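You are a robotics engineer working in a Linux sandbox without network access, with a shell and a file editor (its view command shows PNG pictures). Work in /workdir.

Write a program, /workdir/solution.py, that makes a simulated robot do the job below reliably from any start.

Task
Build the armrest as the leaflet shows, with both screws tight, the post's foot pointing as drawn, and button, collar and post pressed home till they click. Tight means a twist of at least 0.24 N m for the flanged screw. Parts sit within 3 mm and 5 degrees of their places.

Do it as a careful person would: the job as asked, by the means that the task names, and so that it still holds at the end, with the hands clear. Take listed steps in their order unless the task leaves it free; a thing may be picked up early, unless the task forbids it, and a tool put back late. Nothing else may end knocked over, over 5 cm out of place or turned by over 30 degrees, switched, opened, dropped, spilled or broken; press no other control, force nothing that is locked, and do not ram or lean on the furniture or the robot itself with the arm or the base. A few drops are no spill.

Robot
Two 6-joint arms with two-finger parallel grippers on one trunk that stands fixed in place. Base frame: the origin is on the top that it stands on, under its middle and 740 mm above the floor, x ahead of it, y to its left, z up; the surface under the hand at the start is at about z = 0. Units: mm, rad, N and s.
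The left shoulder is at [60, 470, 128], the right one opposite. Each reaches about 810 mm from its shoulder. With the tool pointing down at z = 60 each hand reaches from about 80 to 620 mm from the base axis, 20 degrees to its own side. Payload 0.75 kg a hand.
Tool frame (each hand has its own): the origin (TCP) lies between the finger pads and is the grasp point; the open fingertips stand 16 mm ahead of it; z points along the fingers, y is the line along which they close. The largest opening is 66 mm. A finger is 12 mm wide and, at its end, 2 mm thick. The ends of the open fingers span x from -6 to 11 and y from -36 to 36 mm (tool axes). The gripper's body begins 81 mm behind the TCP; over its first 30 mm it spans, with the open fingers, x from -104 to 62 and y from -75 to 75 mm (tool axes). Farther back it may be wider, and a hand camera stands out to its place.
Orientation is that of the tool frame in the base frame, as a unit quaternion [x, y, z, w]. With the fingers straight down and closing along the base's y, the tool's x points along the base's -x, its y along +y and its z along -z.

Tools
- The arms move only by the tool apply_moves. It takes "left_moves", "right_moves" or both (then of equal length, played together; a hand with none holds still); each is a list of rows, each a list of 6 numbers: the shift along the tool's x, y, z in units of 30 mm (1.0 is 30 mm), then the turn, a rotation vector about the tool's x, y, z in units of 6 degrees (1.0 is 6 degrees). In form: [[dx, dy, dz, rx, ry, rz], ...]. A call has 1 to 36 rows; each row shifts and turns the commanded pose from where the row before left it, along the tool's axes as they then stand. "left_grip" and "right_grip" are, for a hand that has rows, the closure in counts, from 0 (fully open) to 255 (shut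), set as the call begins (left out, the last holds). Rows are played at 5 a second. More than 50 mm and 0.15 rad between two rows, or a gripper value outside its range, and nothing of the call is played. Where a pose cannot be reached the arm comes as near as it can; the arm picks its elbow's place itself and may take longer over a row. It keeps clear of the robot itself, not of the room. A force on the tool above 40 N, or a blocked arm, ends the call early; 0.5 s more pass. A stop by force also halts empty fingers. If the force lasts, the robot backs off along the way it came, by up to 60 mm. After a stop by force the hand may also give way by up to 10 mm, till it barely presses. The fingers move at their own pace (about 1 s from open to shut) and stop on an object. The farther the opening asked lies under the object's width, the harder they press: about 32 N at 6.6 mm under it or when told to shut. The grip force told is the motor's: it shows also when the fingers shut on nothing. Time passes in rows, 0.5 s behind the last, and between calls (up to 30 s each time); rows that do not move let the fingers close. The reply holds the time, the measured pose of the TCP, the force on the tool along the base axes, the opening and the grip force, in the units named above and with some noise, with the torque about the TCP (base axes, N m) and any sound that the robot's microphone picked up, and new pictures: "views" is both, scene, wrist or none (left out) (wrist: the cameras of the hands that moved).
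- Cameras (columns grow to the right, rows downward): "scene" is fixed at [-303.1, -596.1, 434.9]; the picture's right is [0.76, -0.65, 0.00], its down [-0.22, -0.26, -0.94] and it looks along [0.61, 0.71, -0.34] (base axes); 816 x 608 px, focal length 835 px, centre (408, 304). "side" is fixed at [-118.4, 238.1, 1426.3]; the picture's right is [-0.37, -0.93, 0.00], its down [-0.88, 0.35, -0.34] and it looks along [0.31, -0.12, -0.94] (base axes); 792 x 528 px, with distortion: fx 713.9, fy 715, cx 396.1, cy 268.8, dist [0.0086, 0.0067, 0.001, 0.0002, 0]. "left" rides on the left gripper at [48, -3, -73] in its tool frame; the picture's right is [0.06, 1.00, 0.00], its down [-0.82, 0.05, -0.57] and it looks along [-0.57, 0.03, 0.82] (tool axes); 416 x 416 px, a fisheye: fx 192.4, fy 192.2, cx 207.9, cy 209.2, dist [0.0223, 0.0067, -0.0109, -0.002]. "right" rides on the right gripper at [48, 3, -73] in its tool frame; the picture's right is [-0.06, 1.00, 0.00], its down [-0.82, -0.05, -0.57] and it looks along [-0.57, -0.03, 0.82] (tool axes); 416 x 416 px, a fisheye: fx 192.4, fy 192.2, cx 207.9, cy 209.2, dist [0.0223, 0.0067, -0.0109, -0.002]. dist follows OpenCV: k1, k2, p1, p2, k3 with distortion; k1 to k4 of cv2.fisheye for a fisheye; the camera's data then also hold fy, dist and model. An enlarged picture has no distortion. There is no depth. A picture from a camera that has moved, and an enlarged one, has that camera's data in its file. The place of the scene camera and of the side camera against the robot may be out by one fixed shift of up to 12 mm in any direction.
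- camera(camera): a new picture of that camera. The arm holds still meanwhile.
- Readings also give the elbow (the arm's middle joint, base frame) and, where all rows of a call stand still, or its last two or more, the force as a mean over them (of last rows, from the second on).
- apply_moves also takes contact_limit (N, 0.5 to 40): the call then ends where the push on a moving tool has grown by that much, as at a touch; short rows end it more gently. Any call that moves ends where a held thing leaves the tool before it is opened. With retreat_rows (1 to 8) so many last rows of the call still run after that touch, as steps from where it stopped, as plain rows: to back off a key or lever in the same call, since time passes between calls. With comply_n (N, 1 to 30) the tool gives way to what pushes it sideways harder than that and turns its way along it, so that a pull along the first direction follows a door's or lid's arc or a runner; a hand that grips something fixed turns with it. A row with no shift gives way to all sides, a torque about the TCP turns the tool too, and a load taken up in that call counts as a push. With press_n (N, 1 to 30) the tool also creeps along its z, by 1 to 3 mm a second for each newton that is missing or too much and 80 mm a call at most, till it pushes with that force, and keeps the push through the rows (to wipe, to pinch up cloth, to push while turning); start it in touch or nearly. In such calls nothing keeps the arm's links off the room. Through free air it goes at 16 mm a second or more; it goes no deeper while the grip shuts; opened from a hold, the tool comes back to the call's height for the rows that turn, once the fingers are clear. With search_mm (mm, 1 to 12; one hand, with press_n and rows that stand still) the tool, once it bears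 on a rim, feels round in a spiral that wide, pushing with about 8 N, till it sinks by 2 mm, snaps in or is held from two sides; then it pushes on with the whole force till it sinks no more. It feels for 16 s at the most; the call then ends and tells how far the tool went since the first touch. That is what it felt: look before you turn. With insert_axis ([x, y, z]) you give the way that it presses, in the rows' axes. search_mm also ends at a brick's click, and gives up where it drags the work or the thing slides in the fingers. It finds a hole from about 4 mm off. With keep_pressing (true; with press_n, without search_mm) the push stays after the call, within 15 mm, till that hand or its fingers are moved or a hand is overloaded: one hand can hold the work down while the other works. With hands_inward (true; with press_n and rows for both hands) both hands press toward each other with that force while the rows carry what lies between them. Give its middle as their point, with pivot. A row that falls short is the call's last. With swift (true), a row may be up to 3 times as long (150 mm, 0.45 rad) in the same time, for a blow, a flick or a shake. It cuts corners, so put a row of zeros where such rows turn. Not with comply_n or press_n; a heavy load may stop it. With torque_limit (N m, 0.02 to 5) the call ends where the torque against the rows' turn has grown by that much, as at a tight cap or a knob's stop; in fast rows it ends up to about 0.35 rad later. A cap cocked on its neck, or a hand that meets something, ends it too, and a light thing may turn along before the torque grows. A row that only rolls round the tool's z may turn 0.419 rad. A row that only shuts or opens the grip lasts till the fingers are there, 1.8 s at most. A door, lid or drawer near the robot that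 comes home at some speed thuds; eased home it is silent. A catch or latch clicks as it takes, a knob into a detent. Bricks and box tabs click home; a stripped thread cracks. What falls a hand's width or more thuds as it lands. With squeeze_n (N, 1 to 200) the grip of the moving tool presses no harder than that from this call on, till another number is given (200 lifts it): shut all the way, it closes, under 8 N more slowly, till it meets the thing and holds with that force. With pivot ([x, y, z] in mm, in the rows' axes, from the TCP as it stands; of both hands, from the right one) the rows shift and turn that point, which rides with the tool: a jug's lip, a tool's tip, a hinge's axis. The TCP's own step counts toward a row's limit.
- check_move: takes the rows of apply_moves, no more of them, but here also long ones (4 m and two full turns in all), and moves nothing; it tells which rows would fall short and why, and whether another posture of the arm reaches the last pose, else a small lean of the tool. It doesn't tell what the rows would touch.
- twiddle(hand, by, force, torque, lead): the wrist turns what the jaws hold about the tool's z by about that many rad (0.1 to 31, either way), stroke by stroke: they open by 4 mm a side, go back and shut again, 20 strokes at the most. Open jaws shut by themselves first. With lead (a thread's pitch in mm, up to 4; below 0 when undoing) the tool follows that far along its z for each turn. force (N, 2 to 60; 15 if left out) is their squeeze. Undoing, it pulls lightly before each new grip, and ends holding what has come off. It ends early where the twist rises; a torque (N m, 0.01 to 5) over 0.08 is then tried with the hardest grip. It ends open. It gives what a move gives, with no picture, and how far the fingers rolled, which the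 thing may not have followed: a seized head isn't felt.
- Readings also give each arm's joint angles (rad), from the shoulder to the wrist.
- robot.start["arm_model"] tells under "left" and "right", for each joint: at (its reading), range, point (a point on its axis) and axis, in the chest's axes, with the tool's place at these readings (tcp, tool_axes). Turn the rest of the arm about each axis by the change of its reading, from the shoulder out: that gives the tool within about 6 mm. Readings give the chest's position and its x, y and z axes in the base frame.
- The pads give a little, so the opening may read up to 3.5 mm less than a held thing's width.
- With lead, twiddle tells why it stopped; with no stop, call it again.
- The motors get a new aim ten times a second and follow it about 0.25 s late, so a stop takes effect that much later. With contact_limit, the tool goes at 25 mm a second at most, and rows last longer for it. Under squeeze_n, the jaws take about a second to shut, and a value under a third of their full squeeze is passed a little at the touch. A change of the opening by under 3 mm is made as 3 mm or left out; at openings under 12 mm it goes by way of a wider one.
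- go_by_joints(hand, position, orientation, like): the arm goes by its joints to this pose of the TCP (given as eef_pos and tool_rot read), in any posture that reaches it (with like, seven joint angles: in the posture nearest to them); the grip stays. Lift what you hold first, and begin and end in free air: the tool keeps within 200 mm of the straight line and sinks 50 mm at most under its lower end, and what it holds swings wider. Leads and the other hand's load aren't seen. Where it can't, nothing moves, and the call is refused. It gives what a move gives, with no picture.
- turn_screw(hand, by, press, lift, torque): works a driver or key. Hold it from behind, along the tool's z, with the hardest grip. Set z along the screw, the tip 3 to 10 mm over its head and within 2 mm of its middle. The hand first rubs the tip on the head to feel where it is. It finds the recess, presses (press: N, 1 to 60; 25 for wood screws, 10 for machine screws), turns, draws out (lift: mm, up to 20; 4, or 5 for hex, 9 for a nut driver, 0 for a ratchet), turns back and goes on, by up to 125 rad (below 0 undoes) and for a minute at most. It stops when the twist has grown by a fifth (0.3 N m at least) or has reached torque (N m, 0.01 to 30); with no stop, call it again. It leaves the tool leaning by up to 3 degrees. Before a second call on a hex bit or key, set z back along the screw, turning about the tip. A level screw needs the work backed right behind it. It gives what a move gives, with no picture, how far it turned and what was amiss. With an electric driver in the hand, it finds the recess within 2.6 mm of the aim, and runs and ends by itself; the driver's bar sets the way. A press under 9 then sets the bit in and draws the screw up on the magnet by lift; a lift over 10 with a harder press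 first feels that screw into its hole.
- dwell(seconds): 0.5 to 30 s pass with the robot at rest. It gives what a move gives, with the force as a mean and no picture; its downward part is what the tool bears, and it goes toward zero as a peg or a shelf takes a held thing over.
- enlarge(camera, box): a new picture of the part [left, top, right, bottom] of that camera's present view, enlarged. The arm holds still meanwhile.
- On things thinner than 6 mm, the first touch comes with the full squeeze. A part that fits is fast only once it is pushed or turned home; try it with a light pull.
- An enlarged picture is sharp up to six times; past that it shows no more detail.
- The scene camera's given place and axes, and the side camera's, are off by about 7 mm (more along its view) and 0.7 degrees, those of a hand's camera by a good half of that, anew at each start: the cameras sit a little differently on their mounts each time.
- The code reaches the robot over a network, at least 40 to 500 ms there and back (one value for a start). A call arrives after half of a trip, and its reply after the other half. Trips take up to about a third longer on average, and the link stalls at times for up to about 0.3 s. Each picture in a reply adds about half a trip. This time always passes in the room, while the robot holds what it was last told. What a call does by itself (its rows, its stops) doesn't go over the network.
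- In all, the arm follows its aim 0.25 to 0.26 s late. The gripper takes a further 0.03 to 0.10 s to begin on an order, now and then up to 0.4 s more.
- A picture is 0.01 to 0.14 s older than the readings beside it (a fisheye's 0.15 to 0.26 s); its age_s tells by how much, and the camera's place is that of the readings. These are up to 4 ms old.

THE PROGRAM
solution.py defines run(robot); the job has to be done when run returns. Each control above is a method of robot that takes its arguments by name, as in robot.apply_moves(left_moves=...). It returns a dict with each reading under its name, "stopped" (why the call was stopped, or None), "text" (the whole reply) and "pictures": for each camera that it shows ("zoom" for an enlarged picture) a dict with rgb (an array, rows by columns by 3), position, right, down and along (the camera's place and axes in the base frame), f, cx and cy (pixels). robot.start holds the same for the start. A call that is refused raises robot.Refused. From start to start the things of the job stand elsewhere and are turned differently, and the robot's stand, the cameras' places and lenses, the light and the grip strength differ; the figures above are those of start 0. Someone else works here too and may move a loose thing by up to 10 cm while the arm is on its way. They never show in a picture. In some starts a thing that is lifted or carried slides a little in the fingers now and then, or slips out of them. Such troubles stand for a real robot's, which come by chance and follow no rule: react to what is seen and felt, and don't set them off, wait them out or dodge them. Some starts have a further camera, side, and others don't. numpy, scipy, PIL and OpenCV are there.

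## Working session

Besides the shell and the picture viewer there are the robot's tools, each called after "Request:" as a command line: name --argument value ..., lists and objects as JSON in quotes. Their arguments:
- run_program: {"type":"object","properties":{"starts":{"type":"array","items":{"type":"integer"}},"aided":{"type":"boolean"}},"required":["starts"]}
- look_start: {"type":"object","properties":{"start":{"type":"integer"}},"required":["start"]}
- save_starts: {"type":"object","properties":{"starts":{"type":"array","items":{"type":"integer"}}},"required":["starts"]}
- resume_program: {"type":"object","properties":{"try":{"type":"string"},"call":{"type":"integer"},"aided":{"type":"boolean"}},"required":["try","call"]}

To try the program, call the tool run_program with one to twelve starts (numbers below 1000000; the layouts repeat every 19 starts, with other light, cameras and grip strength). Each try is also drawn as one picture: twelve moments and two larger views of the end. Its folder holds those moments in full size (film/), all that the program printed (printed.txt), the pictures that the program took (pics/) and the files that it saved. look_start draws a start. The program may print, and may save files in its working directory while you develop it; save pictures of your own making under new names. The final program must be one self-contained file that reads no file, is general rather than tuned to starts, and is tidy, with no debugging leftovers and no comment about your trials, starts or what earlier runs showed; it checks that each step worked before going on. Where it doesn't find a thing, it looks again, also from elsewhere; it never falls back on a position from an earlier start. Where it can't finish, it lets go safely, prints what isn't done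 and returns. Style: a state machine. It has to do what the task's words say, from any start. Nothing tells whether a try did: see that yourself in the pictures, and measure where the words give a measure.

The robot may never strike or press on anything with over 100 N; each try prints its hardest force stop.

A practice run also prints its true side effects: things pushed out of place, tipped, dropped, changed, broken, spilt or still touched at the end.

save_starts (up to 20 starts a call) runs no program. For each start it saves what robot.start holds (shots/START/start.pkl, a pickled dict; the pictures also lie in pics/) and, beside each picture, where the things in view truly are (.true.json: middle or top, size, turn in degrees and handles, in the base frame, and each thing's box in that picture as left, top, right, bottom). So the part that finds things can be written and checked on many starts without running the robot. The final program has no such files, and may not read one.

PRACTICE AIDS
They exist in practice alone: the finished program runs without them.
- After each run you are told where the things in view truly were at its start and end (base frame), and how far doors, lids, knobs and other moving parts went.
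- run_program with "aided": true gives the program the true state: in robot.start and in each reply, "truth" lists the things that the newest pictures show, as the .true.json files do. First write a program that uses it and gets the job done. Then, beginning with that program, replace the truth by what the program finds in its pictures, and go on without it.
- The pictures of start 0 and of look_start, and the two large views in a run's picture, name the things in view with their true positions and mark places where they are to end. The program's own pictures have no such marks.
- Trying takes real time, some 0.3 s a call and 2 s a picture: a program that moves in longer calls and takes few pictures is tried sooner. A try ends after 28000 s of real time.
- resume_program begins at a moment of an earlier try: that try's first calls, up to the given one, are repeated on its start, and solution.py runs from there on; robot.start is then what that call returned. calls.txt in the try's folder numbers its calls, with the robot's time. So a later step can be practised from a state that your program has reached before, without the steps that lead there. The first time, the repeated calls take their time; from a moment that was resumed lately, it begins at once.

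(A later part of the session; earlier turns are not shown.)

```bash
cd /workdir; cat dev/m_stock.py dev/m_cell.py dev/m_move.py dev/m_job.py
```

```text
from m_move import *


# ---------------------------------------------------------------------------
# Taking stock: finding the jig, the leaflet and every loose thing
# ---------------------------------------------------------------------------
class Finder(Mover):
    # Rounds of points to look at from afar, in the jig's frame, each with the hand's turn.
    OUTLOOKS = ([(-170, -130, 15), (130, -140, 70), (-170, 130, 15), (130, 140, 70)],
                [(0, -330, 40), (150, -20, 40), (-200, -260, -30), (-190, 0, 60), (0, 330, 40)])

    def find_fixtures(self, pictures):
        """Lays the jig's frame by the given pictures, then ties both hands to it. Returns their wide views."""
        fits = {name: find_jig(View(picture), self.jig_shape) for name, picture in pictures.items()}
        fits = {name: fit for name, fit in fits.items() if fit.share > 0.5}
        if self.jig is None:
            if not fits:
                raise Trouble("the pad is not to be seen")
            yaw = np.average([heading(fit.T[:3, 0]) for fit in fits.values()], weights=[1 if name in self.lens else 20 for name in fits])
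            self.jig = pose(np.mean([fit.p for fit in fits.values()], 0) * (1, 1, 0), about(EZ, yaw))
            self.pad.T = self.jig.copy()
        for hand in self.hands:
            hand.pause(opening=Hand.OPEN)
            hand.calibrate_mount()
            self.look(hand, (apply(self.jig, (-20, 0, 10)), 170))
        views = [hand.views[0] for hand in self.hands]
        self.find_leaflet(views)
        return views

    def find_leaflet(self, views):
        """The leaflet's stand is the one tall thing near the work."""
        self.leaflet.T = None
        sights = [self.sight(view) for view in views]
        places = level_grid(self.jig[0, 3] + np.arange(90, 280, 5), np.arange(-520, 100, 5), 0).reshape(-1, 3)
        for T in propose(sights, LEAFLET, LEAFLET.rests[0], places, range(-20, 21, 2))[:1]:
            fit = fit_shape(views, LEAFLET.shape, T, spread((8, 8, 0.5), (0.3, 0.3, 3)), self.screens(), (8, 5, 3))
            self.note("leaflet", None, fit.p, fit.share, likeness(sights, LEAFLET.marks, fit.T[:3, :3], fit.p[None])[0])
            if likeness(sights, LEAFLET.marks, fit.T[:3, :3], fit.p[None])[0] > 0.5:
                self.leaflet.T = fit.T
                return
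        raise Trouble("the leaflet is not to be seen")

    def missing(self):
        return [thing for thing in self.things if thing.T is None]

    def search(self, views=()):
        """Looks for all missing things: first where they last were, then all over the bench."""
        views, tried = list(views), []
        rounds = [[(thing.last * (1, 1, 0), turn) for thing in self.missing() if thing.last is not None for turn in (10, 80)]]
        rounds += [[(apply(self.jig, (x, y, 0)), turn) for x, y, turn in outlooks] for outlooks in self.OUTLOOKS]
        for outlooks in rounds:
            if outlooks and self.missing():
                for point, turn in outlooks:
                    hand = self.glance(point, 290, turn)
                    views += hand.views[:1] if hand else []
                for thing in self.missing():
                    if thing.kind.levels and views:
                        self.spot_large(thing, views)
                self.spot_small(views, tried)

    def spot_large(self, thing, views):
        sights, best = [self.sight(view) for view in views], Fit(np.eye(4))
        for k, level in enumerate(thing.kind.levels):
            if best.score < (1.6 if k == 1 else 1.3):
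                places = level_grid(np.arange(60, 720, 6), np.arange(-500, 560, 6), level).reshape(-1, 3)
                best = max(recognise(sights, thing.kind, places, self.screens()) + [best], key=lambda fit: fit.score)
        self.note("large", None, thing, best)
        if best.score > 1.1:
            thing.T = thing.kind.resting(best.T)

    def spot_small(self, views, tried):
        """Goes to the patches that most views agree on and sees what they are."""
        for _ in range(9):
            if all(thing.kind.levels for thing in self.missing()):
                return
            patches = [(*middle, min(1, area / 120), k) for k, view in enumerate(views)
                       for middle, area in self.sight(view).patches()
                       if area < 6000 and all(np.linalg.norm(middle - spot) > 24 for spot in tried)]
            if not patches:
                return
            points, weights, owners = np.split(np.array(patches), (3, 4), 1)
            near = (np.linalg.norm(points[:, None] - points, axis=2) < 20) * weights.T
            support = sum((near * (owners.T == k)).max(1) for k in range(len(views)))
            if support.max() < 0.6:
                return
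            tried.append(np.average(points, 0, near[support.argmax()]))
            self.examine(tried[-1], views, min(support.max(), 4))

    def examine(self, spot, views, support):
        """Tells from close by, and if need be from several sides, which small part lies at a spot, and how."""
        loose = [thing for thing in self.things if not thing.fixed and not thing.kind.levels]
        places = footings(self.jig_shape, self.jig, spot, 34, 2)
        for thing in (self.plate, self.sleeve):
            if thing.fixed:
                tops = footings(thing.kind.shape, thing.T, spot, 34, 2)
                places = np.r_[places, tops[tops[:, 2] > 0]]
        sights, options, ranked = [], [], []
        for turn in (70, -10, 130):
            hand = self.glance(spot, 190, turn, 28)
            if hand is None:
                continue
            views.append(hand.views[0])
            sights.append(self.sight(hand.views[-1]))
            for kind in dict.fromkeys(thing.kind for thing in loose):
                fits = recognise(sights[-1:], kind, places, self.screens(), range(0, 360, 15))
                options += [(kind, rest, fit.T) for rest, fit in enumerate(fits) if fit.score > 0.45]
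            ranked = sorted(((self.weigh(sights, kind, T) + 0.15 * (rest == 0), kind.name, rest, k)
                             for k, (kind, rest, T) in enumerate(options)), reverse=True)
            self.note("examine", hand, spot, support, [(name, rest, round(score, 2)) for score, name, rest, _ in ranked[:4]], [(options[k][0], options[k][2]) for *_, k in ranked[:1]])
            if not ranked or ranked[0][0] < 0.6:
                return
            rival = next((option[0] for option in ranked if option[1:3] != ranked[0][1:3]), 0)
            if ranked[0][0] > 1.9 - 0.5 * len(sights) and ranked[0][0] - rival > 0.35 / len(sights) ** 2:
                break
        if ranked and ranked[0][0] + 0.15 * support > 1.3:
            kind, _, T = options[ranked[0][3]]
            thing = min((thing for thing in loose if thing.kind is kind),
                        key=lambda thing: -1 if thing.T is None else np.linalg.norm(thing.middle - spot))
            if thing.T is None or ranked[0][0] > 1.6:
                thing.T = T

    def weigh(self, sights, kind, T):
        """The mean score of a pose over pictures that may each be a little off."""
        prior = spread((2.5, 2.5, 1), (kind.lean, kind.lean, 4))
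        fits = [fit_shape([sight.view], kind.shape, T, prior, self.screens(), (9, 6, 4, 2.5)) for sight in sights]
        return np.mean([scored([sight], kind, fit).score for sight, fit in zip(sights, fits)])

    def find_studs(self):
        """Measures just where the pad's studs stand."""
        hand = self.glance(apply(self.pad.T, (0, 0, STUD_TOP)), 210, 20)
        if hand is None:
            raise Trouble("no hand can look at the pad")
        for y in (STUD, -STUD):
            hand.picture(apply(self.pad.T, (0, y, 45)), 18)
        if not self.refit(hand, self.pad, 2.5):
            raise Trouble("the pad's studs are not to be seen")
from m_plan import *


# ---------------------------------------------------------------------------
# The bench: the jig, the things on it and both hands
# ---------------------------------------------------------------------------
class Cell:
    def __init__(self, robot):
        self.robot = robot
        self.lens = {side: View(robot.start["pictures"][side]) for side in ("left", "right")}
        self.hands = [Hand(self, side) for side in ("left", "right")]
        self.jig_shape, self.jig_spots, self.wall_shape = jig_shape(), jig_spots_shape(), wall_shape()
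        self.jig = None
        self.pad, self.leaflet = Thing(PAD, fixed=True), Thing(LEAFLET, fixed=True)
        self.plate, self.driver, self.sleeve, self.post = Thing(PLATE), Thing(DRIVER), Thing(SLEEVE), Thing(POST)
        self.screws = [Thing(SCREW), Thing(SCREW)]
        self.spring, self.button, self.collar = Thing(SPRING), Thing(BUTTON), Thing(COLLAR)
        self.things = [Thing(STAND, np.eye(4), fixed=True), self.pad, self.leaflet, self.plate, self.driver, self.sleeve,
                       self.post, *self.screws, self.spring, self.button, self.collar]
        self.heard = []
        self.home = None        # where the screwdriver lay when it was first taken

    def call(self, control, **arguments):
        try:
            reply = getattr(self.robot, control)(**arguments)
        except self.robot.Refused as refusal:
            raise Trouble(f"{control} was refused: {refusal}") from refusal
        if "left_eef_pos" in reply:
            for hand in self.hands:
                hand.read(reply)
        if "heard" in reply:
            self.heard.append(str(reply["heard"]))
        return reply

    def other(self, hand):
        return self.hands[1 - self.hands.index(hand)]

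    def where(self, thing):
        for hand in self.hands:
            if hand.held is thing:
                return hand.T @ hand.hold
        return thing.T

    def screens(self, skip=None):
        """What may hide an edge."""
        found = [(t.kind.shape, self.where(t), 1.0) for t in self.things if t is not skip and t.T is not None]
        return found if skip is self.jig_shape else found + [(self.jig_shape, self.jig, -0.6)]

    def sight_jig(self, hand):
        """Corrects the hand's calibration by the jig as its present pictures show it."""
        T, others = hand.T, self.screens(self.jig_shape)
        lever = carried(self.jig[:3, 3] - T[:3, 3])
        doubt = lever @ hand.calibration.doubt(hand.q) @ lever.T
        prior = np.linalg.inv(4 * doubt)
        sure = math.degrees(math.sqrt(np.trace(doubt[3:, 3:]))) < 0.9
        views = sorted(hand.views, key=lambda v: v.f)
        start = self.jig
        if not sure:
            start = search_shape(views[0], self.jig_shape, start, 36, others, turns=range(-8, 9, 2))[1]
            fits = []
            for tip in ((0, 0), (2.5, 0), (-2.5, 0), (0, 2.5), (0, -2.5)):
                tipped = nudged(start, np.r_[0, 0, 0, np.radians(tip), 0])
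                fits.append(fit_shape(views[:1], self.jig_shape, tipped, prior, others, (5, 4, 3, 2), self.jig))
            start = max(fits, key=lambda f: f.share - 0.3 * f.rms).T
        else:
            start = fit_shape(views[:1], self.jig_shape, start, prior, others, (3, 2), self.jig).T
        fit = fit_shape(views, self.jig_shape, start, prior, others, (4, 2.5, 2), self.jig)
        if fit.share < 0.55 or fit.count < 80:
            return fit
        information = np.linalg.inv(fit.cov) - prior + spread(100, 30)
        error = np.linalg.solve(information, np.linalg.inv(fit.cov) @ gap(fit.T, self.jig))
        error = np.where(np.abs(error) < 2 * np.abs(gap(fit.T, self.jig)) + 1e-3, error, gap(fit.T, self.jig))
        back = np.linalg.inv(lever)
        hand.calibration.learn(hand.q, self.jig @ inv(nudged(self.jig, error)) @ T, 2 * back @ np.linalg.inv(information) @ back.T)
        hand.refresh()
        return fit
from m_find import *


# ---------------------------------------------------------------------------
# Going places and looking
# ---------------------------------------------------------------------------
class Mover(Cell):
    PARKED = {"left": pose((340, 380, 250), about(EZ, -20) @ DOWN), "right": pose((300, -430, 250), about(EZ, 20) @ DOWN)}

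    def park(self, hand):
        if apart(hand.T, self.PARKED[hand.side])[0] > 40:
            self.drive(hand, hand.joints_for(self.PARKED[hand.side], Planner.POSTURE))

    def drive(self, hand, goal, opening=None):
        path = Planner(self, hand).route(goal, max(hand.opening, opening or 0))
        if path is None:
            raise Trouble(f"no free way for the {hand.side} hand")
        hand.take_aim()
        hand.glide(path, 28 if hand.held else 42, opening=opening)

    def travel(self, hand, goal, opening=None):
        self.park(self.other(hand))
        self.drive(hand, goal, opening)

    def retreat(self, hand):
        """Lifts the hand, and what it holds, out of whatever it stands in."""
        planner = Planner(self, hand)
        for _ in range(7):
            if planner.margin(hand.q, hand.balls(hand.opening), planner.room) > 9:
                return
            path = None
            if hand.q[4] > 0.25:
                path = None if hand.held else hand.line(hand.T @ pose(-25 * EZ))
                path = path or hand.line(shifted(hand.T, 25 * EZ))
            hand.glide(path or [hand.sunk(-25, TIP)], 7, free=False)

    def look(self, hand, *spots):
        """A wide picture and close ones of (point, radius); the jig in them corrects the hand."""
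        hand.pause()
        hand.picture()
        for point, radius in spots:
            hand.picture(point, radius)
        return self.sight_jig(hand)

    def glance(self, point, far, turn, slant=14, hands=None):
        """Looks at a point with the nearest hand that can; tells which one did."""
        for hand in hands or sorted(self.hands, key=lambda hand: np.linalg.norm(point - hand.chain.shoulder)):
            q = Planner(self, hand).vantage(point, far, turn if hand.side == "right" else -turn, slant)
            if q is not None:
                self.travel(hand, q, Hand.OPEN)
                self.look(hand, (point, 45) if far < 220 else (apply(self.jig, (-20, 0, 10)), 170))
                return hand
        return None

    def sight(self, view, skip=None):
        """The picture sorted by colour, with all known things in it accounted for."""
        sight = Sight(view)
        sight.explain(self.jig_shape, self.jig, self.jig_spots)
        for thing in self.things:
            if thing.T is not None and thing is not skip:
                sight.explain(thing.kind.shape, self.where(thing))
        sight.sort((50, -500), self.jig[:2, 3] + (140 if self.leaflet.T is None else 330, 560))
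        return sight

    def match(self, hand, thing, centre, prior):
        """Fits a thing to the hand's closest pictures."""
        views = sorted(hand.views, key=lambda view: view.f)[-1 - (thing.kind.radius > 40):]
        return best_fit(views, thing.kind.in_hand if thing is hand.held else thing.kind.shape, centre, prior, self.screens(thing))

    def refit(self, hand, thing, slack=1.5):
        """Measures a part of the armrest in the hand's present pictures, if they show enough of it."""
        fit = self.match(hand, thing, thing.T, spread((slack, slack, 0.1), (0.05, 0.05, slack / 3)))
        self.note("refit", hand, thing, fit)
        if fit.share > 0.5 and fit.count > 40:
            thing.T = fit.T
        return thing.T is fit.T
from m_screw import *


# ---------------------------------------------------------------------------
# The job as a state machine
# ---------------------------------------------------------------------------
class State(enum.Enum):
    SURVEY = "finding the parts"
    ARRANGE = "laying the parts within reach"
    PLATE = "laying the plate over the studs"
    SLEEVE = "setting the sleeve over the studs"
    INSERT = "setting the screws in"
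    RUN_DOWN = "running the screws down"
    TIGHTEN = "tightening the screws"
    STOW = "putting the screwdriver back"
    SPRING = "setting the spring in"
    BUTTON = "pressing the button home"
    COLLAR = "pressing the collar home"
    POST = "pressing the post home"
    CLEAR = "taking the hands clear"
    DONE = "done"


class Job(Screwer):
    TRIES = 8       # troubles in one state before the job is given up

    def __init__(self, robot):
        super().__init__(robot)
        self.state = State.SURVEY
        self.troubles = collections.Counter()
        self.tight = []

    def run(self):
        while self.state is not State.DONE and self.troubles[self.state] < self.TRIES:
            try:
                self.state = getattr(self, "do_" + self.state.name.lower())()
                self.note("state", None, self.state.name)
            except Trouble as trouble:
                print(f"{self.state.value}: {trouble}")
                self.troubles[self.state] += 1
                self.recover()
        if self.state is State.DONE:
            print("The armrest is built.")
        else:
            states = list(State)
            if self.jig is not None:
                with contextlib.suppress(Trouble):
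                    self.do_clear()
            print("Not done:", "; ".join(state.value for state in states[states.index(self.state):-2]))

    def recover(self):
        """Frees both hands and sets down what they still hold."""
        for hand in self.hands if self.jig is not None else ():
            for attempt in range(4):
                try:
                    self.free(hand, anywhere=attempt == 3)
                    break
                except Trouble as trouble:
                    print(f"freeing the {hand.side} hand: {trouble}")

    def free(self, hand, anywhere):
        hand.relax()
        if self.still_holds(hand) and hand.held.fixed:
            self.release(hand, hand.opening + 9)
        elif not hand.held and (hand.opening < 15 or hand.squeeze > 8):
            hand.pause(opening=max(15, hand.opening + 10))
        self.retreat(hand)
        if hand.held and anywhere:
            self.let_go(hand)
        elif hand.held:
            self.put_back(hand)

    # -- the states; each returns the next one ---------------------------------
    def do_survey(self):
        pictures = self.robot.start["pictures"]
        if self.troubles[self.state]:
            for hand in self.hands:
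                hand.move(hand.T @ pose((10, 0, -12), about(EZ, 12)))
            pictures = {name: self.call("camera", camera=name)["pictures"][name] for name in pictures}
        self.search(self.find_fixtures(pictures))
        return State.ARRANGE

    def do_arrange(self):
        if self.troubles[self.state] < 2:
            if self.missing():
                self.move_aside(self.post)
            self.pair_screws()
            for thing in list(self.seats)[2:]:
                self.keep_in_reach(thing)
        return State.PLATE

    def pair_screws(self):
        """The screws are alike, so each is meant for the stud on its own side."""
        right, left = self.screws
        if all(screw.T is not None and not screw.fixed for screw in self.screws) and right.middle[1] > left.middle[1]:
            right.T, left.T = left.T, right.T

    def do_plate(self):
        self.find_studs()
        self.mount(self.plate)
        return State.SLEEVE

    def do_sleeve(self):
        self.find_studs()
        self.mount(self.sleeve)
        return State.INSERT

    def do_insert(self):
        self.pair_screws()
        for screw in self.screws:
            self.mount(screw)
        return State.RUN_DOWN

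    def do_run_down(self):
        for screw in self.screws:
            self.run_down(screw)
        return State.TIGHTEN

    def do_tighten(self):
        hand = self.fetch(self.driver, {self.hands[1]: dict.fromkeys(DRIVING, 0)})
        for screw in self.screws:
            if screw not in self.tight:
                self.tighten(hand, screw)
                self.tight.append(screw)
        return State.STOW

    def do_stow(self):
        hand = self.hands[1]
        if hand.held:
            self.put_back(hand)
        self.search()
        if self.driver.T is not None and self.stowed():
            return State.SPRING
        self.troubles[State.STOW] += 1
        self.fetch(self.driver, {hand: dict.fromkeys(DRIVER.grasps, 0)})
        return State.STOW

    def stowed(self):
        return np.linalg.norm(self.driver.middle - apply(self.home, DRIVER.middle)) < 35 and angle(self.driver.T[:3, 2], self.home[:3, 2]) < 18

    def do_spring(self):
        self.mount(self.spring)
        return State.BUTTON

    def do_button(self):
        self.mount(self.button)
        return State.COLLAR

    def do_collar(self):
        self.mount(self.collar)
        self.collar.T = COLLAR.nearest(self.collar.T, self.sleeve.T)
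        return State.POST

    def do_post(self):
        self.mount(self.post)
        return State.CLEAR

    def do_clear(self):
        for hand in self.hands:
            self.park(hand)
        return State.DONE


def run(robot):
    Job(robot).run()
```

```bash
cd /workdir; cat dev/m_work.py dev/m_parts.py
```

```text
from m_skill import *


# ---------------------------------------------------------------------------
# Fitting: setting a part into its place and pressing it home
# ---------------------------------------------------------------------------
class Seat:
    """Where a part goes, in the frame of the thing that takes it.

    Its underside meets that thing at height `mouth`, with `play` mm and `twist` degrees to spare, and
    is let go `short` of its place. `spots` (x, radius) are what to look at in lining it up.
    `landing` is the way to a flat beside a shallow mouth, on which the part can feel the mouth's height."""

    def __init__(self, base, T, mouth, play, spots, twist=1.5, short=0.0, landing=None, snaps=False):
        self.base, self.local, self.play, self.spots = base, T, play, spots
        self.twist, self.short, self.landing, self.snaps = twist, short, landing, snaps
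        self.depth = mouth - T[2, 3]
        self.entry = min(self.depth - short, 8.0)       # how far the part is lowered to see whether it goes in

    @property
    def T(self):
        return self.base.T @ self.local

    def at(self, height):
        """The part's pose with its underside at this height over the mouth."""
        return self.T @ pose((self.depth + height) * EZ)


class Fitter(Handler):
    LOOSE, SEATED = 44.4, 38.4      # heights of a screw's tip on the thread's start and when it is home

    def __init__(self, robot):
        super().__init__(robot)
        across, holes = about(EZ, -90), ((STUD, 34), (-STUD, 34))
        self.seats = {
            self.plate: Seat(self.pad, pose(PAD_TOP * EZ, across), STUD_TOP, 0.6, holes, twist=0.4, short=4.5),
            self.sleeve: Seat(self.pad, pose((PAD_TOP + 4) * EZ, across), STUD_TOP, 0.6, holes, twist=0.4),
            **{screw: Seat(self.pad, pose((0, y, self.LOOSE)), STUD_TOP, 0.6, ((0, 20),), short=1.5, landing=-12 * EX)
               for screw, y in zip(self.screws, (-STUD, STUD))},
            self.spring: Seat(self.sleeve, pose((BOSS, 0, 9)), BOSS_TOP, 0.7, ((0, 26),), short=6),
            self.button: Seat(self.sleeve, pose((BOSS, 0, 17.3)), BOSS_TOP, 0.6, ((0, 30),), snaps=True),
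            self.collar: Seat(self.sleeve, pose((0, 0, 88.5)), TOWER_TOP, 0.7, ((0, 52),), snaps=True),
            self.post: Seat(self.collar, pose((0, 0, -80)), 17, 1.0, ((0, 52),), snaps=True)}

    @contextlib.contextmanager
    def foreseen(self, thing):
        """The bench as it will be at this part's turn: earlier parts in their seats, later ones cleared away."""
        now, parts = {part: part.T for part in self.seats}, list(self.seats)
        for part in parts:
            if part is not thing:
                part.T = self.seats[part].T if parts.index(part) < parts.index(thing) else None
        try:
            yield
        finally:
            for part, T in now.items():
                part.T = T

    def keep_in_reach(self, thing):
        """Moves a part that could no longer be taken once the sleeve's tower stands beside it."""
        for _ in range(3):
            with self.foreseen(thing):
                offers, tower = self.offers(self.leaves(thing)), Thing(SLEEVE, self.sleeve.T)
                if thing.T is None or self.best_take(thing, thing.T, offers) or self.plan_shift(thing, thing.T, offers):
                    return
            self.rearrange(thing, offers, tower)

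    def leaves(self, thing):
        """For each hand and grasp, the stance in which it leaves the thing in its seat."""
        seat = self.seats[thing]
        places = thing.kind.alike(seat.at(seat.short - seat.depth))
        return {hand: Planner(self, hand, thing).stances(places, lift=seat.depth - seat.short + 28, plays=self.SNUG)
                for hand in self.hands}

    @staticmethod
    def offers(leaves):
        return {hand: {grasp: 1.5 * stance.cost for grasp, stance in found.items()} for hand, found in leaves.items()}

    def mount(self, thing):
        """Brings a part into its seat. One that is down but has not clicked is pressed on from above."""
        seat = self.seats[thing]
        if not thing.fixed:
            self.set_in(thing, seat)
        if seat.snaps and not self.clicked():
            self.press_down(thing)
        if seat.snaps and not self.clicked():
            raise Trouble(f"the {thing.kind.name} did not click home")

    def set_in(self, thing, seat):
        """Fetches a part, sets it into its seat and sees that it is there."""
        leaves = self.leaves(thing)
        hand = self.fetch(thing, self.offers(leaves))
        leave = leaves[hand][hand.source.grasp]
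        self.note("leave", hand, angle(leave.T[:3, 2], -EZ), leave.cost, leave.opening)
        self.travel(hand, leave.lifted)
        self.heard.clear()
        try:
            self.enter(hand, seat)
            self.slide(hand, seat)
            if seat.snaps:
                self.press(hand, hand.hold[:3, 3], 34, seat.T[2, 3] - 5)
        finally:
            thing.fixed = seat.snaps and self.clicked()
        self.release(hand, leave.opening)
        self.confirm(hand, thing, seat)

    def study(self, hand, seat, wide=False):
        """Sees the held part and its seat in the same pictures."""
        if not self.still_holds(hand):
            raise Trouble("the part slipped out of the fingers")
        above = (self.where(hand.held)[2, 3] - seat.at(0)[2, 3]) / 2
        spots = [(apply(seat.at(above + min(hand.held.kind.middle[2], 10)), (x, 0, 0)), radius + above) for x, radius in seat.spots]
        if wide:
            self.look(hand, (seat.at(0)[:3, 3], 120), *spots)
        else:
            hand.pause()
            for spot in spots:
                hand.picture(*spot)
        self.refit(hand, seat.base)
        if not self.measure_hold(hand):
            raise Trouble(f"the {hand.held.kind.name} does not sit in the fingers as it should")
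        T = self.tool_for(hand, seat.at(seat.short - seat.depth))
        if Planner(self, hand).room.clearance(placed_balls(T, hand_balls(round(hand.opening)))) < -2:
            raise Trouble(f"the {hand.held.kind.name} has shifted too far in the fingers")
        return self.tool_for(hand, seat.at(0)), hand.hold[:3, 3]

    def enter(self, hand, seat):
        """Lines the held part up and lowers it into the mouth of its seat."""
        T, point = self.study(hand, seat, wide=True)
        hand.move(hand.over(T, point, 6), 6)
        hand.settle(T, point, 2, 2, height=6, within=3, tries=3)
        T, point = self.study(hand, seat)
        mouth = seat.at(0)[2, 3]
        if seat.landing is not None:
            hand.move(hand.over(shifted(T, seat.landing), point, 5), 6)
            hand.lower(mouth - 6, point)
            self.feel_depth(hand, mouth)
            hand.rise(mouth + 4, point)
            T, point = self.tool_for(hand, seat.at(0)), hand.hold[:3, 3]
            hand.move(hand.over(T, point, 5), 6)
        for attempt in range(7):
            aside = about(EZ, 120 * attempt) @ EX * (attempt > 2)
            hand.settle(shifted(T, aside), point, seat.play, (1.2, 1.2, seat.twist), height=5, within=2.5)
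            left = hand.lower(mouth - seat.entry, point)
            self.note("lowered", hand, left, hand.force, apply(hand.T, point) - seat.at(0)[:3, 3])
            if left > seat.entry / 2:
                hand.rub(point, 1.5)
                left = hand.lower(mouth - seat.entry, point)
                self.note("rubbed", hand, left, hand.force, apply(hand.T, point) - seat.at(0)[:3, 3])
            if left <= seat.entry / 2:
                return
            if not hand.felt:
                self.feel_depth(hand, mouth - 0.4)
            hand.rise(mouth + 3, hand.hold[:3, 3])
            T, point = self.study(hand, seat)
        raise Trouble(f"the {hand.held.kind.name} does not go in")

    def feel_depth(self, hand, height, most=4.0):
        """A touch at a known height tells how far along the camera's line of sight the held part is."""
        place = hand.T @ hand.hold
        sight = unit(place[:3, 3] - (hand.T @ hand.mount)[:3, 3])
        self.note("felt", hand, height - place[2, 3], hand.force)
        hand.hold = inv(hand.T) @ shifted(place, sight * np.clip(height - place[2, 3], -most, most) / min(sight[2], -0.5))
        hand.felt = True

    def slide(self, hand, seat):
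        """Takes the held part straight down till it is at its seat or meets resistance."""
        start = hand.T
        left = (start @ hand.hold)[2, 3] - seat.T[2, 3] - seat.short
        for travel in np.linspace(0, left, math.ceil(max(left - 1, 0) / 14) + 1)[1:]:
            if hand.force[2] < 12 and not (seat.snaps and self.clicked()):
                hand.move(shifted(start, -travel * EZ), 4, free=False)
                self.note("slid", hand, (hand.T @ hand.hold)[2, 3] - seat.T[2, 3], hand.force)

    def press(self, hand, point, most, floor):
        """Pushes a point of the tool down, harder and harder, till it clicks or the point passes the floor."""
        for force in np.minimum(np.arange(10, most + 20, 4), most):
            if not self.clicked() and apply(hand.T, point)[2] > floor:
                hand.push(point, force)
                self.note("pushed", hand, force, apply(hand.T, point), hand.force, hand.opening)
        hand.relax()

    def press_down(self, thing):
        """Presses on a part with both fingertips."""
        stance = self.best_take(thing, thing.T, {hand: dict.fromkeys(thing.kind.pushes, 0) for hand in self.hands}, plays=(0,))
        if stance is None:
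            raise Trouble(f"no hand can press on the {thing.kind.name}")
        hand, top = stance.hand, apply(stance.T, TIP)
        self.travel(hand, stance.backed, stance.opening)
        self.look(hand, (top, 45))
        self.refit(hand, thing)
        T = thing.kind.nearest(thing.T, stance.place) @ stance.grasp.tool
        hand.move(hand.over(T, TIP, 8), 6)
        hand.settle(T, TIP, 1, 2, height=6, within=3)
        hand.lower(top[2] - 9, TIP)
        self.press(hand, TIP, 36, top[2] - 10)
        hand.back_off(Stance.BACK)

    def clicked(self):
        return any(word in sound for sound in self.heard for word in ("snap", "click"))

    def confirm(self, hand, thing, seat):
        """Sees, with the fingers off it, that a part is down in its seat."""
        kind = thing.kind
        thing.T = kind.nearest(seat.T, thing.T)
        self.look(hand, (thing.middle, kind.radius + 14))
        goal, prior = thing.T, spread((1.5, 1.5, 3), (2.5, 2.5, 1.5))
        fits = [self.match(hand, thing, shifted(goal, height * EZ), prior) for height in (0, 5, 11)]
        fit = max(fits, key=lambda fit: fit.share - 0.01 * abs(fit.p[2] - goal[2, 3]))
        self.note("confirm", hand, thing, fit)
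        thing.T = fit.T
        if fit.share < 0.4 and not thing.fixed:
            thing.lose()
            raise Trouble(f"the {kind.name} is not in its place")
        if (fit.p[2] - goal[2, 3] > (8 if seat.snaps else 3) or angle(fit.T[:3, 2], goal[:3, 2]) > 8) and not thing.fixed:
            raise Trouble(f"the {kind.name} is not down in its place")
        thing.T, thing.fixed = goal, True
        self.refit(hand, thing)
from m_shapes import *


# ---------------------------------------------------------------------------
# The parts: how each can be held, and how it can rest on the bench
# ---------------------------------------------------------------------------
class Grasp:
    """The tool's pose in a part's frame, with the width that the fingers close on.

    With a `ledge`, the fingertips sink by that much more, till they rest on the part."""

    def __init__(self, point, axes, width, bite, cost, ledge=0.0):
        self.point, self.width, self.cost, self.ledge = vec(*point), width, cost, ledge
        self.tool = pose(self.point - axes @ (TIP - bite * EZ), axes)

    def least_cost(self, place):
        """What speaks against this grasp of a part in this place: chiefly how far the tool leans."""
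        return self.cost + (math.degrees(math.acos(np.clip(-place[2, :3] @ self.tool[:3, 2], -1, 1))) / 25) ** 2


def pinches(point, width, bite, tilts, across=(EY, -EY), toward=-EZ, cost=0.0):
    """Grasps whose fingertips pass a point by `bite`, coming along `toward` or tilted from it."""
    return [Grasp(point, frame(about(y, tilt) @ toward, y), width, bite, cost) for y in across for tilt in tilts]


class Kind:
    """What is known of a sort of thing.

    `marks` are points inside it, by the colour that it has there. `rests` are the ways in which it lies still,
    the usual one first, and `topples` those from which it falls into one of them. A large thing is looked
    for at the heights `levels`, and may lean by about `lean` degrees. `pushes` hold the fingertips just over
    its top, and `in_hand` is its shape with the edges stressed that matter while it is held."""

    def __init__(self, name, shape, marks=None, grasps=(), rests=(), turns=1, reversible=False, topples=(), levels=(),
                 lean=1.5, pushes=(), in_hand=None):
        self.name, self.shape, self.marks, self.grasps, self.round = name, shape, marks, grasps, turns > 2
        self.levels, self.lean, self.pushes, self.in_hand = levels, lean, pushes, in_hand or shape
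        rims = [(x + r * c, y + r * s, z) for x, y, z0, z1, r0, r1, _ in shape.limbs for z, r in ((z0, r0), (z1, r1))
                for c, s in ((1, 0), (0, 1), (-1, 0), (0, -1))]
        points = np.r_[shape.rows[:, :3], np.reshape(rims, (-1, 3)), np.zeros((int(not len(shape.rows)), 3))]
        self.points = points[::len(points) // 120 + 1]
        self.middle = (points.min(0) + points.max(0)) / 2
        self.radius = np.linalg.norm(points - self.middle, axis=1).max()
        self.twins = [pose(R=about(EZ, 360 * k / turns)) for k in range(turns)]
        if reversible:
            self.twins += [pose(2 * self.middle[2] * EZ, about(EX, 180)) @ twin for twin in self.twins]
        self.rests, self.topples = ([pose(vec(*-(R @ self.middle)[:2], -(points @ R[2]).min()), R) for R in turned]
                                    for turned in (rests, topples))

    def alike(self, T):
        """All poses that look the same as this one."""
        return [T @ twin for twin in self.twins]

    def nearest(self, T, wanted):
        """The pose that looks the same as T and is turned least from the wanted one."""
        best = max(self.alike(T), key=lambda option: np.sum(option[:3, :3] * wanted[:3, :3]))
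        if self.round:
            best[:3, :3] = turn_onto(wanted[:3, 2], best[:3, 2]) @ wanted[:3, :3]
        return best

    def resting(self, T):
        """The pose near T in which the thing lies flat on a known level, or T if it seems propped."""
        ups = [(rest @ twin)[2, :3] for rest in self.rests for twin in self.twins]
        if self.round:
            ups = [about(EZ, heading(T[2]) - heading(up)) @ up for up in ups]
        up = T[:3, :3] @ max(ups, key=lambda up: up @ T[2, :3])
        middle = apply(T, self.middle)
        flat = pose(middle, turn_onto(up, EZ)) @ pose(-middle) @ T
        drop = min((level - apply(flat, self.points)[:, 2].min() for level in LEVELS), key=abs)
        return shifted(flat, drop * EZ) if abs(drop) < 5 and angle(up, EZ) < (12 if self.radius < 20 else 5.5) else T


class Thing:
    def __init__(self, kind, T=None, fixed=False):
        self.kind, self.T = kind, T
        self.fixed = fixed          # whether it is furniture, or part of the armrest by now
        self.last = None            # where it was before it got lost

    @property
    def middle(self):
        return apply(self.T, self.kind.middle)

    def balls(self):
        return np.c_[apply(self.T, self.kind.points), np.zeros(len(self.kind.points))]

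    def lose(self):
        if self.T is not None:
            self.last, self.T = self.middle, None


def tipped(*degrees, axis=EX):
    return [about(axis, d) for d in degrees]


def lattice(xs, ys, zs):
    return np.stack(np.meshgrid(xs, ys, zs, indexing="ij"), -1).reshape(-1, 3).astype(float)


def hoop(radius, zs, count=6):
    return np.array([about(EZ, 360 * k / count) @ (radius, 0, z) for k in range(count) for z in zs])


STEEP = (0, 10, -10, 20, -20, 30, -30, 40, -40, 48, -48, 60, -60)
ALL_ROUND = STEEP + (75, -75, 90, -90, 105, -105, 120, -120, 135, -135, 150, -150, 180)

PLATE = Kind(
    "plate", strap_shape(2.0, 4, 102, 24), {"pale": lattice((-98, -69, -41, -14, 14, 41, 69, 98), (-18, 18), 2)},
    pinches((0, 0, 2), 48, 3, STEEP[:7], (EY,)) + pinches((0, 0, 2), 48, 0.6, (0,), (EY,), cost=4),
    tipped(0), 2, reversible=True, levels=(22, 0, 12, PAD_TOP, STUD_TOP))
SLEEVE = Kind(
    "sleeve", sleeve_shape(),
    {"dark": np.r_[lattice((-94, -70, -40, 40, 70, 94), (-15, 15), 5), lattice((-19, 19), (-9, 9), (50, 92))]},
    pinches((0, 0, 70), 31.2, 4, STEEP) + pinches((0, 0, 70), 51.2, 4, STEEP[5:], (EX, -EX), cost=3),
    tipped(0, 96, -96), levels=(0, 12, 22, 42, STUD_TOP))
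SCREW = Kind(
    "screw", screw_shape(), {"grey": np.r_[hoop(8, [12.5]), lattice(0, 0, (2, 7, 15))]},
    pinches((0, 0, 12.6), 20, 3.6, STEEP, (EY,)) + pinches((0, 0, 5), 5.7, 2.5, (130, -135, 150, -150, 165, -165, 180), (EY,))
    + [Grasp((0, 0, 14.5), DOWN, 10.8, 0, 9, ledge=1.5)],
    tipped(0, 58, 180), 24, topples=tipped(85))
SPRING = Kind(
    "spring", spring_shape(), {"grey": hoop(3.8, (2, 9, 17, 24), 4)},
    pinches((0, 0, 18), 11, 2.5, ALL_ROUND[:17], (EY,)) + pinches((0, 0, 18), 11, 0.5, STEEP[7:], (EY,), cost=1),
    tipped(0, 90), 24, reversible=True)
BUTTON = Kind(
    "button", button_shape(), {"orange": hoop(11, (3, 19))},
    pinches((0, 0, 12), 27, 4, ALL_ROUND, (EY,)), tipped(0, 180, 90), 24, pushes=pinches((0, 0, 26), 6, 0, STEEP[:7], (EY,)))
COLLAR = Kind(
    "collar", collar_shape(), {"grey": np.r_[lattice((-26, 26), (-15, 0, 15), (3, 15)), lattice((-9, 9), (-16, 16), (3, 15))]},
    pinches((0, 0, 9), 38.4, 4, ALL_ROUND, (EY,)) + pinches((0, 0, 9), 58.4, 4, ALL_ROUND, (EX,), cost=2)
    + pinches((0, 0, 15), 38.4, 2, STEEP[:9], (EY,), cost=6) + pinches((0, 0, 15), 58.4, 2, STEEP[:9], (EX,), cost=8),
    tipped(0, 180, 90) + tipped(90, axis=EY), 2, lean=3, pushes=pinches((0, 0, 21), 30, 0, STEEP[:7], (EY,)))
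POST = Kind(
    "post", post_shape(), {"black": np.r_[lattice((-10, 10), 0, np.linspace(10, 144, 7)), lattice((-12, 12), (25, 50, 76), 152.5)]},
    [grasp for s in (1, -1) for height, tilts, cost in ((122, (-17, -8, -28), 0), (111, (-17, -28), 1.5), (95, (0, 17, -17), 1), (70, (0, 17, -17), 3))
     for grasp in pinches((0, 0, height), 20, 8, tilts, (s * EY,), -s * EX, cost)],
    tipped(88.5, -88.5, axis=EY) + tipped(95, 180), levels=(0, 14, 40), lean=6, pushes=pinches((0, 0, 159), 24, 0, STEEP[:9], (EX, -EX)))
DRIVING = [grasp for height, bite, cost in ((170, 9, 0), (170, 5, 1), (155, 7, 1.5))
           for grasp in pinches((0, 0, height), 33.2, bite, (-20,), (EY,), -EX, cost)]
DRIVER = Kind(
    "screwdriver", driver_shape(),
    {"yellow": lattice(0, (-7, 7), (108, 116, 190, 196)), "black": lattice(0, (-9, 9), (135, 155, 175)), "grey": lattice(0, 0, (30, 60, 85))},
    DRIVING + [grasp for height, width in ((188, 34), (160, 33), (135, 29), (110, 27))
               for grasp in pinches((0, 0, height), width, 5, (0, 30, -30), (EY,), -EX, 2)],
    tipped(-88.5, axis=EY), 24, levels=(0, 14, 40), in_hand=driver_shape(0.3, 0.6, 1, 4))
LEAFLET = Kind(
    "leaflet", leaflet_shape(),
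    {"white": np.r_[lattice(2, np.linspace(-203, 203, 9), 5), lattice(20, (-203, 203), 40)],
     "bench": np.r_[lattice(-9, np.linspace(-203, 203, 9), 0), lattice((0, 15), (-222, 222), 0)]}, rests=tipped(0))
PAD = Kind("pad", studs_shape())
STAND = Kind("stand", stand_shape())
```

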